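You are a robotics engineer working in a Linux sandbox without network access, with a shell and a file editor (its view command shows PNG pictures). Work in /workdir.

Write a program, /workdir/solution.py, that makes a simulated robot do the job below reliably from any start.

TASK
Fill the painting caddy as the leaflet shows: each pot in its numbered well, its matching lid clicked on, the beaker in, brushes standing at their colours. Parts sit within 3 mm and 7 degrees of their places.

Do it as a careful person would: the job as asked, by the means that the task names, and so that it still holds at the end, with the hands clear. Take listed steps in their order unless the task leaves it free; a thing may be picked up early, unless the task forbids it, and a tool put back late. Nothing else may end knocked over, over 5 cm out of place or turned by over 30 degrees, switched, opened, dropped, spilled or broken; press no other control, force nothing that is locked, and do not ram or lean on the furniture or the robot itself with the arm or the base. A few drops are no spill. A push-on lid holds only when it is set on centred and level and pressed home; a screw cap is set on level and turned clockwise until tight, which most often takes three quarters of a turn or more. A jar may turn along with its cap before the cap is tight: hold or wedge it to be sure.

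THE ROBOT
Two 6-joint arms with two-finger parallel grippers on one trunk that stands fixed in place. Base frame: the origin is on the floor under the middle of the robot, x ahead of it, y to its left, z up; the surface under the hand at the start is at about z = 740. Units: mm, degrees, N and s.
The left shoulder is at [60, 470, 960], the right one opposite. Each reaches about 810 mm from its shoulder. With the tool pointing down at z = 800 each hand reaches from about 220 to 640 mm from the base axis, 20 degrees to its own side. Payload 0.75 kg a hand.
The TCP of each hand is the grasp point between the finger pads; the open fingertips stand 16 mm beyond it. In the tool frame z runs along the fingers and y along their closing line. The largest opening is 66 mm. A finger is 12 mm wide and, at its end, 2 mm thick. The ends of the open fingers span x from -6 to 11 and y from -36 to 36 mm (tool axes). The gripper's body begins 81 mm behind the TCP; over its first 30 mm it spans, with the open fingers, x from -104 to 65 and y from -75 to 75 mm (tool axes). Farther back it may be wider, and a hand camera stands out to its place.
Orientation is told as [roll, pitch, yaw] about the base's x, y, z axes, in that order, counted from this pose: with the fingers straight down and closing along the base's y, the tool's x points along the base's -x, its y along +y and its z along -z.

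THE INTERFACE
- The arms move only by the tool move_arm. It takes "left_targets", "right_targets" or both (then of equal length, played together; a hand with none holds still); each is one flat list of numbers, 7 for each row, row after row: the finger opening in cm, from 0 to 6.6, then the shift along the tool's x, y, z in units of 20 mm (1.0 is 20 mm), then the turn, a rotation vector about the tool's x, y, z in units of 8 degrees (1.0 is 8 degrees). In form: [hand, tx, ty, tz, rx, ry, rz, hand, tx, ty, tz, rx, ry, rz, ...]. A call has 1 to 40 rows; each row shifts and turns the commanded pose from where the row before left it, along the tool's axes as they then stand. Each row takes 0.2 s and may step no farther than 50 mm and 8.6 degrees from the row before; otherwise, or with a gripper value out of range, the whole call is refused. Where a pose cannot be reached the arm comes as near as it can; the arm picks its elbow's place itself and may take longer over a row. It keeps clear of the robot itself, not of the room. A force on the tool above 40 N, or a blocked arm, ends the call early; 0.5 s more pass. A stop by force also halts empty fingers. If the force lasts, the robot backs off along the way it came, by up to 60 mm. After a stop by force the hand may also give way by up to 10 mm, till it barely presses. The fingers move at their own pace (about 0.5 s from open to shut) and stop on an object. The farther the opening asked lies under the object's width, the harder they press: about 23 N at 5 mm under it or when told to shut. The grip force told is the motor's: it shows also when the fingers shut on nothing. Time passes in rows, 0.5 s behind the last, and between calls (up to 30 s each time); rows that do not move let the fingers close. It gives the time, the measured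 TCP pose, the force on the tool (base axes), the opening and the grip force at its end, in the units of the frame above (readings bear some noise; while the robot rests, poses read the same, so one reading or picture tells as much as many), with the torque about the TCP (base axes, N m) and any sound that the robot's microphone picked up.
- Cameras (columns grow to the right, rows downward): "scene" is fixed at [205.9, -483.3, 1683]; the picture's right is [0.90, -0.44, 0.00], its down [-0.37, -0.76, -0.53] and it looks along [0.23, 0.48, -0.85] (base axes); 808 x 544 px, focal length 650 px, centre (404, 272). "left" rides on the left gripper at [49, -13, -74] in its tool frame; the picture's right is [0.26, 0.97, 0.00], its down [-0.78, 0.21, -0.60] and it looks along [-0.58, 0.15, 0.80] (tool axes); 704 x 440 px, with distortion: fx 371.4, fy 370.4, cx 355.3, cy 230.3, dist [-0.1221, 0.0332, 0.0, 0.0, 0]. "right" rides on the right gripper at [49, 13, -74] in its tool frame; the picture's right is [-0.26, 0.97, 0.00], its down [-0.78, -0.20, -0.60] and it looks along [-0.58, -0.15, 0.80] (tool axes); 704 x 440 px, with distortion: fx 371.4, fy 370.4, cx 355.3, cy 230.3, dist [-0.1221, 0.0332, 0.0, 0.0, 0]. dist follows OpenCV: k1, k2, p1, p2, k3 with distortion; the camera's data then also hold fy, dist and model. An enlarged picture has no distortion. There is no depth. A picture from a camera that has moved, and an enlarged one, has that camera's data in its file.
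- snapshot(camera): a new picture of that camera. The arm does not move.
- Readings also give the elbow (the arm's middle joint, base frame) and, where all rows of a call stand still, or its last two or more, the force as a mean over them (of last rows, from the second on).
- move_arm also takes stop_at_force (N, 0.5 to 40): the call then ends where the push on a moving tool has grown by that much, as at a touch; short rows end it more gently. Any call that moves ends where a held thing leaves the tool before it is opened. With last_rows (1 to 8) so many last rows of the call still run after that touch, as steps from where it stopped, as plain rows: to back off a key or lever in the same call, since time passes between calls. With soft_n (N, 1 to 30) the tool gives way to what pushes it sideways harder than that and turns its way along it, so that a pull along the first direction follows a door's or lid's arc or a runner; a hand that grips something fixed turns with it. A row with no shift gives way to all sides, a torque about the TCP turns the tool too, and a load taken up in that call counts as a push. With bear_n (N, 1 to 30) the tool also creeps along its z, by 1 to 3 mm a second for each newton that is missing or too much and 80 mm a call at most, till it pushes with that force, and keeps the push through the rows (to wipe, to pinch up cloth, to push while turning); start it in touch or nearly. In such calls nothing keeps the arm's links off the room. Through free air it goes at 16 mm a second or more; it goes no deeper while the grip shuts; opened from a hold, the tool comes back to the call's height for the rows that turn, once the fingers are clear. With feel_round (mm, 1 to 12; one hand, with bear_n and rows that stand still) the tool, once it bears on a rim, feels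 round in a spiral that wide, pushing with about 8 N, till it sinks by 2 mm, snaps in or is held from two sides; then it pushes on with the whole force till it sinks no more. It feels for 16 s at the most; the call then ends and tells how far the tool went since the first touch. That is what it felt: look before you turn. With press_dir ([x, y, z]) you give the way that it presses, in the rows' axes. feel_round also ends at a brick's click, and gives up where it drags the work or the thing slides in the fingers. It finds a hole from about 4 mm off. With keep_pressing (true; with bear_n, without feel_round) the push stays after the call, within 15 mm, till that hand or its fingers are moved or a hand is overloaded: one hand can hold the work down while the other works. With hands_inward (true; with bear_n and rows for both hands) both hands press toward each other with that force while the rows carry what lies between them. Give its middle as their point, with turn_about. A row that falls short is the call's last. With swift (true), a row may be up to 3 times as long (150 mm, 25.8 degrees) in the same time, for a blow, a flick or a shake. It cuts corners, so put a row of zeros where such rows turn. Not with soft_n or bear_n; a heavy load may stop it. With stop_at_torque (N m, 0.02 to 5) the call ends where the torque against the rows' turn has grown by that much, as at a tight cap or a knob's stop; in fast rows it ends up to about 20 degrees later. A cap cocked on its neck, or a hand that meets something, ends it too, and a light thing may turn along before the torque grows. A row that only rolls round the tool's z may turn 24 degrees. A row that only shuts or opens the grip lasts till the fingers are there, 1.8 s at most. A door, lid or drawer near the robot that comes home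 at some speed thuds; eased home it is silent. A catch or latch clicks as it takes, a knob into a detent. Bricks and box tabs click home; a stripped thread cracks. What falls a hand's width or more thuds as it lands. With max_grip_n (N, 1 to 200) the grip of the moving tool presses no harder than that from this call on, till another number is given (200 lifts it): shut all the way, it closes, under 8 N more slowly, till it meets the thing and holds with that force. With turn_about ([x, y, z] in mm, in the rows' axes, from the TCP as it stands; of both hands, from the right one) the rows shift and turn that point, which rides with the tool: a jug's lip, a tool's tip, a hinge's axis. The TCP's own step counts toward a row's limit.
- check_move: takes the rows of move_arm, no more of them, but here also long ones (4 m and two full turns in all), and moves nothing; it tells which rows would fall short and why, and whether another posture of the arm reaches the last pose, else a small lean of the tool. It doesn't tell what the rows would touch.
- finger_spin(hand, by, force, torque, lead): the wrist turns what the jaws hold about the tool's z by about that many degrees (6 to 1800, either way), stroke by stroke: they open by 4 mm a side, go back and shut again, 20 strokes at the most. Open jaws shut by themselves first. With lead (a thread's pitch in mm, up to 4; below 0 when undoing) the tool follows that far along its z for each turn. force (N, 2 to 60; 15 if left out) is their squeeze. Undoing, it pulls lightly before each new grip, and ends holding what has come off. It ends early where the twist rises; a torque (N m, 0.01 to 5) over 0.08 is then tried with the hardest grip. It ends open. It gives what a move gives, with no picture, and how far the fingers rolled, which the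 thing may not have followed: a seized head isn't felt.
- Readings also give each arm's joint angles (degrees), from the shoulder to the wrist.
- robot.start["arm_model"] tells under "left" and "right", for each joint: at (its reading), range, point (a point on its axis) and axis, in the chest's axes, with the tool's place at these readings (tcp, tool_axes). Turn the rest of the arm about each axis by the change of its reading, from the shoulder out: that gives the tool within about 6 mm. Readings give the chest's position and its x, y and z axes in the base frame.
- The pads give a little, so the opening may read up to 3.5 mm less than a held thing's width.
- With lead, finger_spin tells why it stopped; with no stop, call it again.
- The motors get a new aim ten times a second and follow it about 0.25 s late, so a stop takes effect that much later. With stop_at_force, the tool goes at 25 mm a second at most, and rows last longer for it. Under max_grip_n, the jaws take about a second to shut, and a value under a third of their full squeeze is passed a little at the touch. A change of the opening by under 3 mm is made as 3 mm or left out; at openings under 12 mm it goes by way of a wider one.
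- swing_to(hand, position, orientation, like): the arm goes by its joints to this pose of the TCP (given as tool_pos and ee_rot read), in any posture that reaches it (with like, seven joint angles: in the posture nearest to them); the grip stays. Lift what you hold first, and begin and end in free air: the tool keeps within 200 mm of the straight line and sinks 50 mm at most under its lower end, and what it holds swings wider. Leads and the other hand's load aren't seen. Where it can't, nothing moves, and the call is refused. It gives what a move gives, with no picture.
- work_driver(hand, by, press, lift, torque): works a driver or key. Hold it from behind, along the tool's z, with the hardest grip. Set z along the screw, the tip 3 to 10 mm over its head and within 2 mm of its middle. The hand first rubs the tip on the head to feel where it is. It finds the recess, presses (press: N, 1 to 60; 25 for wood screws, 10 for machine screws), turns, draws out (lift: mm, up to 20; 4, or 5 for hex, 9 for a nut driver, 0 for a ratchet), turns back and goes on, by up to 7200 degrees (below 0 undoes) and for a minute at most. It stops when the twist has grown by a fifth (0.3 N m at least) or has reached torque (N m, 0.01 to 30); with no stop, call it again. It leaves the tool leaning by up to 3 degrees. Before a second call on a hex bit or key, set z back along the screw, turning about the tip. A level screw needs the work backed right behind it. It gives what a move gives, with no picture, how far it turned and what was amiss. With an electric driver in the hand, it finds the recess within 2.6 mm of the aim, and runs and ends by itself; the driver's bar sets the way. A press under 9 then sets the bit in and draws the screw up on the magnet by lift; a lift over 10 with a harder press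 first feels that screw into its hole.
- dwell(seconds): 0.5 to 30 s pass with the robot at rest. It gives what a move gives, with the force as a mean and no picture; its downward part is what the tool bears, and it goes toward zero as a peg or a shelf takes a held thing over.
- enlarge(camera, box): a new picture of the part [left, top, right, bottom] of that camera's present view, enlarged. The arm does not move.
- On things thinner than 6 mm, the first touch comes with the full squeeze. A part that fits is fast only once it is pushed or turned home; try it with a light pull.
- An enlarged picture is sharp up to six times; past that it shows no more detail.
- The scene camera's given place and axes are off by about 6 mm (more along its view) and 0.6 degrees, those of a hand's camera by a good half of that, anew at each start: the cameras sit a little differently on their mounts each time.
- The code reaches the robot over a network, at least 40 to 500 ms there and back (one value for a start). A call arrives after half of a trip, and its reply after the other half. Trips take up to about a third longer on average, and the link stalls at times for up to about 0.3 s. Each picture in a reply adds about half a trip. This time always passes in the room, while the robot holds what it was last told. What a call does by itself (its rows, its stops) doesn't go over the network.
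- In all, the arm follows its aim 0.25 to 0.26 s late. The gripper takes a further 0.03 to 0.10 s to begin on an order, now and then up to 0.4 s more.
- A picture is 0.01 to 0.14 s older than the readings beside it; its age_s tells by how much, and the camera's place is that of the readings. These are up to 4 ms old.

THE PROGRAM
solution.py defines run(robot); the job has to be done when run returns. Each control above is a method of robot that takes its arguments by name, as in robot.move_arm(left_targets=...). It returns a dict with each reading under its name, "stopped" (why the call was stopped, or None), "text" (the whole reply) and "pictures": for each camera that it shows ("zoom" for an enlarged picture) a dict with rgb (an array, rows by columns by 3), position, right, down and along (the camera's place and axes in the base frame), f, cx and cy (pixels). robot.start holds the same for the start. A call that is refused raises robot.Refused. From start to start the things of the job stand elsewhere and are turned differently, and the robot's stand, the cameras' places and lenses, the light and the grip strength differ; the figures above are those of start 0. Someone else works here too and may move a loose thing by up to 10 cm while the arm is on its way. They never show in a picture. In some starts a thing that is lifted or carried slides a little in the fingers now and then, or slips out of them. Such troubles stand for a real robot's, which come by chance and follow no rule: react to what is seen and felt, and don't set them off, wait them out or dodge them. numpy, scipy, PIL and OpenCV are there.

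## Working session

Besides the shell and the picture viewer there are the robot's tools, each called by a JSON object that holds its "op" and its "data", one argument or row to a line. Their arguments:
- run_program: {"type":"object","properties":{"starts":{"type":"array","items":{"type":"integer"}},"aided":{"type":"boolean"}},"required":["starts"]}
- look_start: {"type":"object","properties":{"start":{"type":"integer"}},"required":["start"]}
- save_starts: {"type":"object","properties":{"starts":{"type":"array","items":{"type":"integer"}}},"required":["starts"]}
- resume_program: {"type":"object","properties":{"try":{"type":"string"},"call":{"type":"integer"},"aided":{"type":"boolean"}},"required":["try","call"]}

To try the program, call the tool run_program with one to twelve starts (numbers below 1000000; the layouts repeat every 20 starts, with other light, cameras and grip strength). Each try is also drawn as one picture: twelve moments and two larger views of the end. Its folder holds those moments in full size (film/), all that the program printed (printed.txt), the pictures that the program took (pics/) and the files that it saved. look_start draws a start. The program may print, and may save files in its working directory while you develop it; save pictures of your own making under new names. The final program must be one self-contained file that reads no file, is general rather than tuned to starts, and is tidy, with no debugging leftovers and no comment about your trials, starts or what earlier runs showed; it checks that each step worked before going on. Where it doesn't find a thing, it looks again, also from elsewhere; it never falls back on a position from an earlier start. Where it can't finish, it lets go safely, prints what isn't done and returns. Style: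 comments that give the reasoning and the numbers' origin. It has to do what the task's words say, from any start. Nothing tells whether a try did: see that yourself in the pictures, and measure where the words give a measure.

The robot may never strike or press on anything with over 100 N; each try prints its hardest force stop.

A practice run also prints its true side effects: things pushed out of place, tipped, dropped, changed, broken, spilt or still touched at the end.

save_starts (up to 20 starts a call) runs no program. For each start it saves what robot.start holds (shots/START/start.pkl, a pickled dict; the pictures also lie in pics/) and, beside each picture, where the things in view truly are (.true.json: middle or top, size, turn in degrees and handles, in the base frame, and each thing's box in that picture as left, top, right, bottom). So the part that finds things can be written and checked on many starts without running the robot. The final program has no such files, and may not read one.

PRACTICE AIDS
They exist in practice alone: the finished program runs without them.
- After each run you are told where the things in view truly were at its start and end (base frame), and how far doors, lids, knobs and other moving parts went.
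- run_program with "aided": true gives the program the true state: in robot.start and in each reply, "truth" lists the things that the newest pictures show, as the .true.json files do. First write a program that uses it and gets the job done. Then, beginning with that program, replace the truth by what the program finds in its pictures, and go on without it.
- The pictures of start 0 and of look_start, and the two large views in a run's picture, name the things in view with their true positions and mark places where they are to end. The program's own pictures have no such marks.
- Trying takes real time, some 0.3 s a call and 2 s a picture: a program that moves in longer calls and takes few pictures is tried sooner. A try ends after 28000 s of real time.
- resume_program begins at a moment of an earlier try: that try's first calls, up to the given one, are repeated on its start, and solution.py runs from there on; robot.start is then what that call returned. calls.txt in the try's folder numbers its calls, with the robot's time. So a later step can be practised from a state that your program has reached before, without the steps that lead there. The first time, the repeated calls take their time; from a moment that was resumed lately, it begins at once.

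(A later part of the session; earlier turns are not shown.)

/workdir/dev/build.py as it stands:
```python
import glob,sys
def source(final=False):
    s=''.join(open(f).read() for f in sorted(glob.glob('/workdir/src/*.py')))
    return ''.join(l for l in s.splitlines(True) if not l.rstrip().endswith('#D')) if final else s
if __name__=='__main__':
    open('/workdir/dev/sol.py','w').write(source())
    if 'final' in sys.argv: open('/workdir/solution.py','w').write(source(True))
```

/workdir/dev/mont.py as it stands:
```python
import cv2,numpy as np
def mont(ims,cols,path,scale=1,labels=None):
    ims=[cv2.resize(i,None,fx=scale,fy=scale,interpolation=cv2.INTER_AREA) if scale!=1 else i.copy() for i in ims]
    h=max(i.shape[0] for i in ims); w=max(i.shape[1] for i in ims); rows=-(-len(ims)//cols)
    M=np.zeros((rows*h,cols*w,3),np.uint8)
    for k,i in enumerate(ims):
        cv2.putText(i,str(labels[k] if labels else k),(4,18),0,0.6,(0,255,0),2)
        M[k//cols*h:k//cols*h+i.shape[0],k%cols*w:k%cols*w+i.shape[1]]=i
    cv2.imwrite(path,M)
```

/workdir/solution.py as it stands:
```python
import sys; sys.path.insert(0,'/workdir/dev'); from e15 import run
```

View /workdir/runs/036_start3030/film.png

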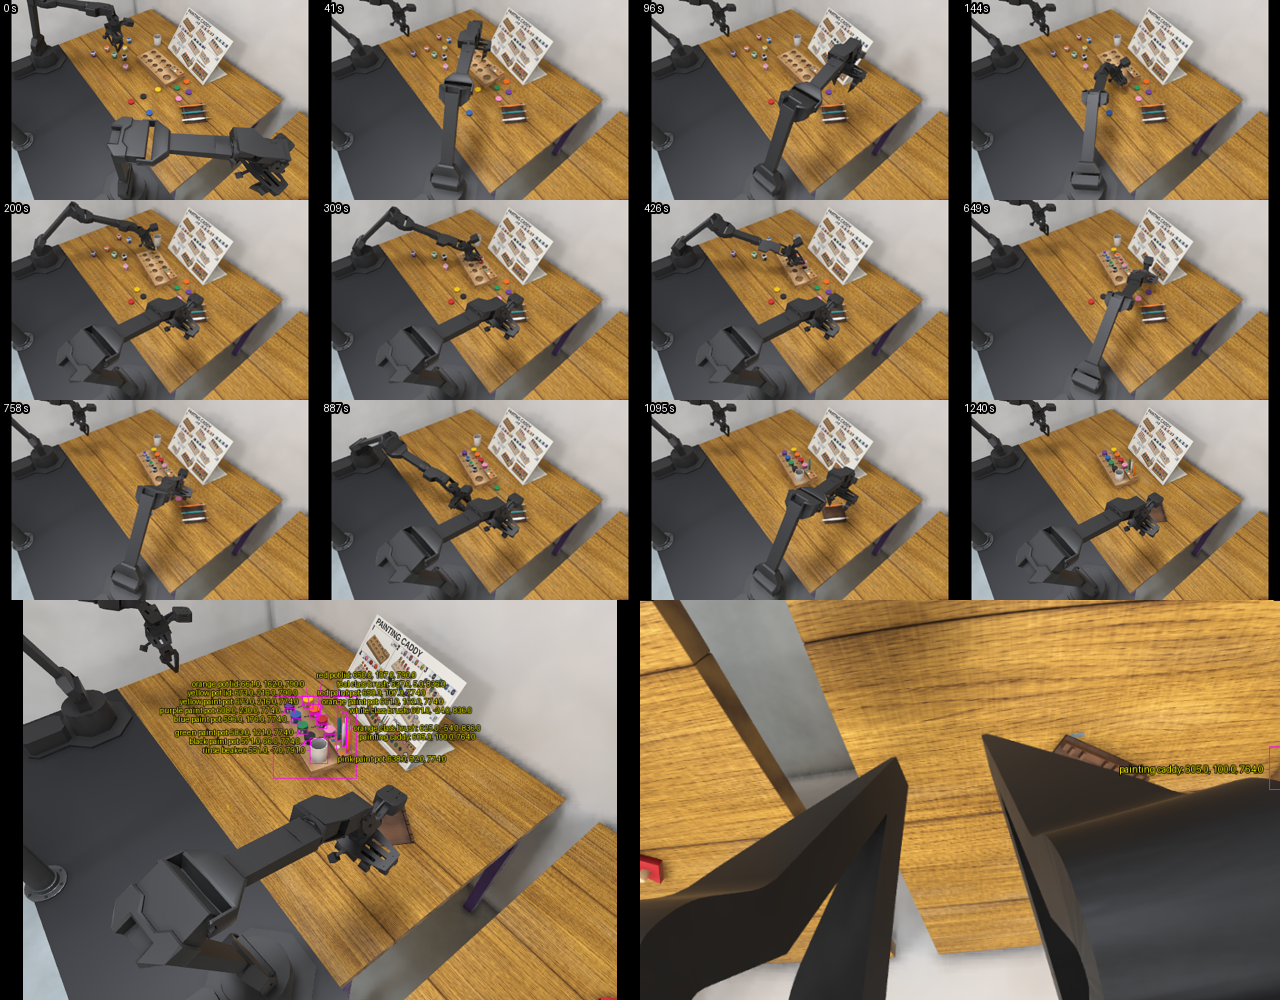

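```bash
cd /workdir; sed -n 40,200p src/40_caddy.py; sed -n 136,300p src/50_things.py; cat src/60_room.py
```

```text
    for hole, dot in zip(HOLES, DOTS):
        circle(hole, HOLE_RADIUS, 1.4, 1.4, 12)
        circle(dot, DOT_RADIUS, 0, 0, 14)
    (x, y, z), (x0, y0, _), (x1, y1, z1) = PLATE, BLOCK_LOW, BLOCK_HIGH
    border([(x, y0), (x, -y), (-x, -y), (-x, y), (x0, y)], z)
    border([(x0, y0), (x0, y1), (x1, y1), (x1, y0), (x0, y0)], z1)
    return np.vstack(points), np.vstack(tangents), np.array(dots)


def behind_block(points, eye):
    """Whether the line of sight to each point passes through the brush block."""
    d = eye - points
    d[abs(d) < 1e-6] = 1e-6
    t = np.stack([(BLOCK_LOW + 0.3 - points) / d, (BLOCK_HIGH - (0.3, 0.3, 2.0) - points) / d])
    return np.maximum(t.min(0).max(1), 0) < t.max(0).min(1)


def behind_cylinder(points, eye, foot, radius, height):
    """Whether the line of sight to each point passes through an upright cylinder."""
    d, c = eye - points, foot - points
    rise = np.maximum(d[:, 2], 1e-3)
    nearest = (c[:, :2] * d[:, :2]).sum(1) / ((d[:, :2] ** 2).sum(1) + 1e-9)
    low, high = np.maximum(c[:, 2] / rise, 0), np.minimum((c[:, 2] + height) / rise, 1)
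    t = np.clip(nearest, low, np.maximum(low, high))
    return (high > low) & (np.linalg.norm(t[:, None] * d[:, :2] - c[:, :2], axis=1) < radius)


def caddy_outline(pose, view, covers):
    """The caddy's outline for fit_edges, less what the upright cylinders `covers` hide."""
    eye = pose.into(view.pose.p)
    points, tangents, dots = caddy_edges(eye)
    shown = ~behind_block(points, eye)
    points = pose.out(points)
    for foot, radius, height in covers:
        shown &= ~behind_cylinder(points, view.pose.p, foot, radius + 1.5, height + 1)
    dots = dots[shown, None]
    return points[shown], tangents[shown] @ pose.R.T, lambda p: np.where(dots, changing(p), darker(p))


def search_caddy(view, near, doubt, outline):
    """Find the caddy within 140 mm and 36 degrees of the pose `near`. The camera may be tilted by
    `doubt` degrees more or less than it is thought to be."""
    step, guesses = 2.5, []
    points, tangents, dots = caddy_edges(vec(0, 0, 1e4))
    flat = ~dots & (points[:, 2] < PLATE[2] + 1)
    points, inward = points[flat], cross(UP, tangents[flat])
    tilts = [(a, b, 0) for a in (-doubt, 0, doubt) for b in (-doubt, 0, doubt)] if doubt else [(0, 0, 0)]
    for tilt, rise in itertools.product(tilts, (-10, 10) if doubt else (0,)):
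        eye = view.pose.nudged(vec(0, 0, rise, *tilt))
        rgb, seen, cells = view.plan(near.p + PLATE[2] * UP, (320, 320), step, eye)
        light = cv2.GaussianBlur(np.log(brightness(rgb) + 12), (0, 0), 1.3)
        slope = np.dstack(np.gradient(light))
        slope *= (cv2.erode(seen.astype(np.uint8), np.ones((5, 5))) / (np.linalg.norm(slope, axis=2) + 0.04))[..., None]
        for yaw in bearing(near.R[:, 0]) + np.arange(-36, 37, 4):
            pattern = np.zeros((145, 145, 2), np.float32)
            cell = np.round((points @ rz(yaw).T)[:, :2] / step).astype(int) + 72
            pattern[cell[:, 0], cell[:, 1]] = -(inward @ rz(yaw).T)[:, :2]
            _, best, _, (j, i) = cv2.minMaxLoc(cv2.matchTemplate(slope.astype(np.float32), pattern, cv2.TM_CCORR))
            found = Pose(cells[i + 72, j + 72] - PLATE[2] * UP, rz(yaw))
            guesses.append((best, view.pose * eye.inverse() * found))
    guesses.sort(key=lambda g: -g[0])
    fits = [fit_edges([view], pose, outline, (30, 30, 30, 5, 5, 5), (10, 8, 6, 4, 3, 2)) for _, pose in guesses[:8]]
    return max(fits, key=lambda f: f.agree)


# ---------------------------------------------------------------- self-calibration

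class Calibration:
    """The readings are some degrees off, nearly all of it by a fixed offset in each joint and in each
    camera's mount. The caddy is a body of known shape, so every picture of it measures the camera's true
    pose. All such pictures together give the offsets, the mounts and the caddy's place by least squares.

    Unknowns: for each arm 6 joint offsets and 6 for the mount; then x, y, z and turn of the caddy for
    each spell in which it has stood still."""

    # Expected sizes of the offsets, and of the mount's shift and turn (the task's figures).
    ARM_SPREAD = vec(1.5, 1.5, 2, 3, 3, 3, 3, 3, 4, 0.3, 0.3, 0.3)
    # What fixed offsets do not explain of a camera's pose: play and flex.
    POSE_NOISE = vec(0.45, 0.45, 0.45, 0.08, 0.08, 0.08)

    def __init__(self, arms):
        self.arms, self.sights, self.finger_sights = arms, [], []
        self.x = np.zeros(12 * len(arms))

    @property
    def caddy(self):
        return self.caddy_at(len(self.x) - 4)

    def caddy_at(self, k):
        return Pose(self.x[k:k + 3], rz(self.x[k + 3]))

    def caddy_moved(self, pose):
        self.x = np.r_[self.x, pose.p[:2], TABLE, bearing(pose.R[:, 0])]

    def add_fingers(self, arm, fit):
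        """`fit` is the tool's pose as the camera shows it, with the camera at arm.mount."""
        self.finger_sights.append((arm, fit.pose.inverse() * arm.mount, self.as_camera(fit, arm.mount)))
        self.adjust()

    def add_caddy(self, arm, view, fit):
        spread = np.linalg.inv(self.as_camera(fit, view.pose) + 1e-6 * np.eye(6)) + np.diag(self.POSE_NOISE ** 2)
        self.sights.append((arm, arm.q_read, len(self.x) - 4, fit.pose.inverse() * view.pose, np.linalg.inv(spread)))
        self.adjust()

    @staticmethod
    def as_camera(fit, camera):
        """The information on a body's pose, restated for the pose of the camera that sees it."""
        A = np.eye(6)
        A[:3, 3:] = cross(np.eye(3), fit.pose.p - camera.p).T * DEG
        return A.T @ fit.information @ A

    def adjust(self):
        for _ in range(3):
            n, x = len(self.x), self.x
            spread = np.r_[np.tile(self.ARM_SPREAD, len(self.arms)), np.tile((1e3, 1e3, 0.3, 1e3), n // 4)][:n]
            usual = np.where(spread > 100, x, np.where(np.arange(n) < 12 * len(self.arms), 0, TABLE))
            H, g = np.diag(spread ** -2.0), (usual - x) / spread ** 2

            def add(J, miss, information):
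                information = information / (1 + miss @ information @ miss / 25)     # outliers count less
                H[:] += J.T @ information @ J
                g[:] += J.T @ information @ miss

            for arm, mount, information in self.finger_sights:
                k, J = 12 * self.arms.index(arm), np.zeros((6, n))
                J[:, k + 6:k + 12] = np.eye(6)
                add(J, mount.minus(arm.mount), information)
            for arm, q_read, spell, seen, information in self.sights:
                k, J = 12 * self.arms.index(arm), np.zeros((6, n))
                tool, axes, pivots = chain(arm.shoulder, q_read + arm.offsets)
                eye, caddy = tool * arm.mount, self.caddy_at(spell)
                J[:, k:k + 6] = jacobian(eye.p, axes, pivots)
                J[:3, k + 6:k + 9] = J[3:, k + 9:k + 12] = tool.R
                J[:3, spell:spell + 3] = -np.eye(3)
                J[:, spell + 3] = -np.r_[cross(UP, eye.p - caddy.p) * DEG, UP]
                add(J, (caddy * seen).minus(eye), information)
            self.x = x + np.linalg.solve(H, g)
            for k, arm in enumerate(self.arms):
                arm.offsets = self.x[12 * k:12 * k + 6]
                arm.mount = camera_mount(arm.sign).nudged(self.x[12 * k + 6:12 * k + 12])


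def handle_of(rgb):
    """Which handle's colour this is, or None."""
    hue, saturation, value = hue_saturation_value(rgb)
    if saturation < 0.2:
        return "white" if value > 115 else None
    if 158 < hue < 208:
        return "teal"
    return "orange" if 10 < hue < 38 and saturation > 0.45 and value > 120 else None


def paint_on(view, shape, pose, top):
    """The paint of a pot or lid whose top has that colour. Where the red channel is burnt out, orange passes
    for yellow, and in a glare both are as pale as the wood. But in the shade of their walls they stay deep,
    orange with a hue under 31 and yellow with one over 37."""
    paint, (hue, saturation, value) = paint_of(top), hue_saturation_value(top)
    washed_out = paint is None and 12 < hue < 80 and saturation > 0.2 and value > 190
    if not washed_out and (paint != "yellow" or value < 248):
        return paint
    out = np.tile(ring(36), (4, 1))
    points = shape.radius * out + np.repeat((0.55, 0.65, 0.75, 0.85), 36)[:, None] * shape.side[3] * UP
    wall = view.colours(pose.out(points[(unit(pose.into(view.pose.p) - points) * out).sum(1) > 0.25]))[0]
    wall = wall[wall.min(1) < (0.3 if washed_out else 0.45) * wall.max(1)]      # not glare, label or wood
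    if len(wall) < 6:
        return None
    shade = wall[wall[:, 1] <= np.median(wall[:, 1])]
    return "orange" if hue_saturation_value(np.median(shade, 0))[0] < 34 else "yellow"


def colour_of(view, shape, pose):
    """The colour of a thing that is thought to be at `pose`; None if it does not look like one."""
    points = np.arange(10, 115, 4)[:, None] * UP if shape is BRUSH else ring(24) * shape.patch[0] + shape.patch[1] * UP
    colours = view.colours(pose.out(points))[0]
    if len(colours) < 8:
        return None
    colour = np.median(colours, 0)
    if shape is BRUSH:
        return handle_of(colour)
    if shape is LID:
        # A pot's top is a circle too, but has a white rim. Apart from a slope of the light, a lid's top is
        # even to 12 %, a pot's uneven by 25 % or more.
        points = np.vstack([ring(2 * radius) * radius for radius in (4, 8, 11, 13, 15)]) + shape.height * UP
        colours, shown = view.colours(pose.out(points))
        logs, slope = np.log(colours + 40), points[shown]
        uneven = abs(logs - slope @ np.linalg.lstsq(slope, logs, rcond=None)[0]).max(1)
        return paint_on(view, shape, pose, colour) if np.percentile(uneven, 95) < 0.18 else None
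    # Under the rim, pots and the beaker are white.
    out = ring(24)
    points = (shape.mouth + 1) * out + (shape.height - 4) * UP
    wall = view.colours(pose.out(points[(unit(pose.into(view.pose.p) - points) * out).sum(1) > 0.2]))[0]
    if len(wall) > 2 and hue_saturation_value(np.median(wall, 0))[1] > 0.35:
        return None
    return paint_on(view, shape, pose, colour) if shape is POT else "white"


def spot_round(view, shape, centre, half, covers=()):
    """Upright things of a shape with their feet near `centre`, as (colour, fit)."""
    for top in circles(view, centre + shape.height * UP, half, shape.mouth)[:24]:
        fit = shape.fit([view], Pose(top - shape.height * UP), (4, 4, 1, 0.2, 0.2, 0.01), 2.5, covers)
        if fit.share > (0.78 if shape is LID else 0.62) and fit.agree > 36:
            colour = colour_of(view, shape, fit.pose)
            if colour:
                yield colour, fit


class Brush(Shape):
    """Its z axis runs from the handle's end to the bristles."""

    # Radii along it, measured in enlarged pictures. The painted handle ends at 122 mm.
    ALONG = vec(0, 0.5, 1, 2, 3, 34, 60, 96, 122, 142, 146, 160)
    RADII = vec(2.4, 3.2, 3.6, 4.15, 4.45, 4.5, 6.5, 6.5, 3.8, 3.2, 3.7, 0.3)

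    def __init__(self):
        super().__init__("brush", 6.5, 160, None, None, None, None)

    def outline(self, covers=(), sunk=0.0):
        def outline(pose, view):
            eye = pose.into(view.pose.p)
            s = np.arange(4.5, 140, 3.0)
            radius = np.interp(s, self.ALONG, self.RADII)
            slope = (np.interp(s + 0.1, self.ALONG, self.RADII) - radius) * 10
            aside = unit(cross(UP, eye))
            points = [s[:, None] * UP + sign * radius[:, None] * aside for sign in (1, -1)]
            tangents = [sign * UP + slope[:, None] * aside for sign in (1, -1)]
            # The rounded end: its outermost point in each direction across the line of sight.
            down = unit(cross(aside, eye)) * -np.sign(cross(aside, eye)[2])
            for angle in np.radians(np.arange(-60, 61, 10)):
                out = math.cos(angle) * down + math.sin(angle) * aside
                k = np.argmax(self.ALONG[:5] * out[2] + self.RADII[:5] * norm(out[:2]))
                points.append([self.ALONG[k] * UP + self.RADII[k] * unit(out * (1, 1, 0))])
                tangents.append([unit(cross(eye, out))])
            # Where the paint ends.
            out = np.array([rz(bearing(eye) + angle)[:, 0] for angle in range(-45, 46, 15)])
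            points.append(3.7 * out + 122 * UP)
            tangents.append(cross(UP, out))
            points, tangents = np.vstack(points), np.vstack(tangents)
            shown = points[:, 2] > sunk - 0.1
            points = pose.out(points)
            for foot, radius, height in covers:
                shown &= ~behind_cylinder(points, view.pose.p, foot, radius + 1, height + 1)
            return points[shown], tangents[shown] @ pose.R.T, changing
        return outline


BRUSH = Brush()
RACK_HEIGHT = 16.0          # of a brush's axis over the table


def lying(end, direction):
    """The pose of a brush that lies with its handle's end at `end`, pointing that way."""
    return Pose(end, rz(direction) @ ry(90))


def spot_brushes(view, centre, half):
    """Lying brushes with their axes at the height of `centre`, as (colour, fit). A handle shows as two
    edges side by side that are stronger than what runs beside them, as the table's grain does."""
    votes, _, cells = edge_votes(view, centre, half, 2.0, 0.15)
    scores, directions = [], range(0, 180, 4)
    for direction in directions:
        heading = np.exp(1j * direction * DEG)
        offset = offsets(60, 2.0) / heading
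        running, sides = -(votes / heading ** 2).real, []
        for across in (offset.imag, -offset.imag):
            edge, beside = (np.exp(-0.5 * ((across - at) / 1.3) ** 2) * (abs(offset.real) < 56) for at in (5.5, 11.5))
            sides.append(matched(running, edge / edge.sum() - beside / beside.sum()))
        scores.append(np.minimum(*sides))
    found = []
    for cell in peaks(np.max(scores, 0), 0.15)[:10]:
        middle, direction = cells[cell], directions[np.argmax([score[cell] for score in scores])]
        if any(norm(pose.into(middle)[:2]) < 8 for pose in found):
            continue
        # The handle is nearly the same both ways round; only the fitted edges tell its ends apart.
        fits = [BRUSH.fit([view], lying(middle - (61 + more) * rz(way)[:, 0], way), (8, 8, 1.5, 0.5, 0.5, 4), 4)
                for way in (direction, direction + 180) for more in (0, 12, -12)]
        fit = max(fits, key=lambda f: f.agree)
        colour = colour_of(view, BRUSH, fit.pose)
        if fit.share > 0.72 and colour:
            fits = [BRUSH.fit([view], fit.pose.shifted(more * fit.pose.axis), (8, 8, 1.5, 0.5, 0.5, 4), 2)
                    for more in (0, 4, -4, 8, -8)]
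            fit = max(fits, key=lambda f: f.agree)
            if fit.share > 0.85 and fit.agree > 65:
                found.append(fit.pose)
                yield colour, fit


class Thing:
    def __init__(self, shape, colour, place):
        self.shape, self.colour = shape, colour
        self.place = place          # where its foot belongs, in the caddy's frame
        self.pose = None            # where it was last seen or put
        self.seen_from = math.inf   # from how far
        self.match = 0.0            # and how well its outline fitted
        self.lost_at = None         # where it has left the fingers
        self.placed = False
        self.clicked = False        # for a lid: whether it has been heard to snap on
        self.lies_at = RACK_HEIGHT  # for a brush: the height of its axis over the table

    def __str__(self):
        return f"{self.colour} {self.shape.name}"


# ---------------------------------------------------------------- keeping clear

def hand_points(arm, opening):
    """Points on the outside of the hand, in the tool frame; the first 32 are on the slim part of the fingers."""
    points = [finger_corners(opening, side, back) for back in (0, 9, 19, 30, 40, 50) for side in (1, -1)]
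    points.append([(x, side * (opening / 2 + y), z) for x in (-22, 23) for y in (6, 42) for z in (-37, -62)
                   for side in (1, -1)])
    points.append([(x, y, -81) for x in (-25, 25) for y in range(-75, 76, 15)])                    # the rail
    points.append([(x, 13 * arm.sign + y, z) for x, z in ((42, -62), (57, -69), (66, -82), (55, -110))
                   for y in (-10, 0, 10)])                                                         # the camera
    points.append([(x, y, z) for x in (-45, -65, -85, -104) for y in (-22, 0, 22) for z in (-81, -111)])  # a box
    points.append([(x, y, z) for x in (-35, 35) for y in (-35, 0, 35) for z in (-140, -200)])      # the wrist
    return np.vstack(points).astype(float)


def body_points(shape):
    if shape is BRUSH:
        return np.vstack([ring(4) * np.interp(s, BRUSH.ALONG, BRUSH.RADII) + s * UP for s in range(0, 161, 10)])
    return np.vstack([ring(12) * shape.radius + z * UP for z in (0, shape.height)] + [vec(0, 0, 0)])


class Room:
    """What stands on the table, as upright cylinders (foot, radius, height) and boxes (frame, low, high)."""

    def __init__(self, cylinders, boxes):
        self.cylinders, self.boxes = cylinders, boxes

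    def gap(self, points, table=True):
        """How far the nearest of the points is from anything; below 0 it is inside."""
        gap = points[:, 2].min() - TABLE if table else 999.0
        for foot, radius, height in self.cylinders:
            d = points - foot
            gap = min(gap, np.maximum(np.hypot(d[:, 0], d[:, 1]) - radius, d[:, 2] - height).min())
        for frame, low, high in self.boxes:
            d = frame.into(points)
            gap = min(gap, np.maximum((low - d)[:, :2].max(1), (d - high).max(1)).min())
        return float(gap)

    def gap_along(self, arm, path, points):
        """The least gap of points that ride with the tool along a path of postures."""
        path = path[:1] + [a + (b - a) * t for a, b in zip(path, path[1:]) for t in (1 / 3, 2 / 3, 1)]
        return self.gap(np.vstack([arm.tool(q).out(points) for q in path]))


def caddy_boxes(caddy):
    return [(caddy, -PLATE, PLATE), (caddy, BLOCK_LOW, BLOCK_HIGH)]
```

```bash
cd /workdir/dev; python3 build.py; python3 lint.py; echo "import sys; sys.path.insert(0,'/workdir/dev'); from e9 import run" > ../solution.py; cat sm.sh; cat ends.py; df -h /workdir | tail -1; du -sh ../runs
```

```text
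2200 lines; longest 120 over 120: 0
unused def run
#!/bin/bash
for d in /workdir/runs/$1_*; do echo "--- $(basename $d) $(grep -c DUMP $d/log.txt) dumps"; grep -E "TROUBLE|STOP [^N]|DONE|missing \['|Trouble:|Error|NOT" $d/log.txt | cut -c1-${3:-150} | head -${2:-10}; done
"""montage of the last inspection pictures of each start of a run"""
import sys,glob,base,cv2,show
from mont import mont
S=[]
for d in sorted(glob.glob('../runs/%s_*'%sys.argv[1])):
    run=d.split('/')[-1]; L=[s for s in show.shots(run) if 'inspect' in s[0]]
    if L: S.append((run[-4:],base.img(L[-2][1])))
mont([cv2.resize(s[1],(704,440),interpolation=cv2.INTER_AREA) for s in S],4,'/workdir/tmp/m.png',0.56,[s[0] for s in S])
/dev/vda        252G   14G   68G  17% /
12G	../runs
```

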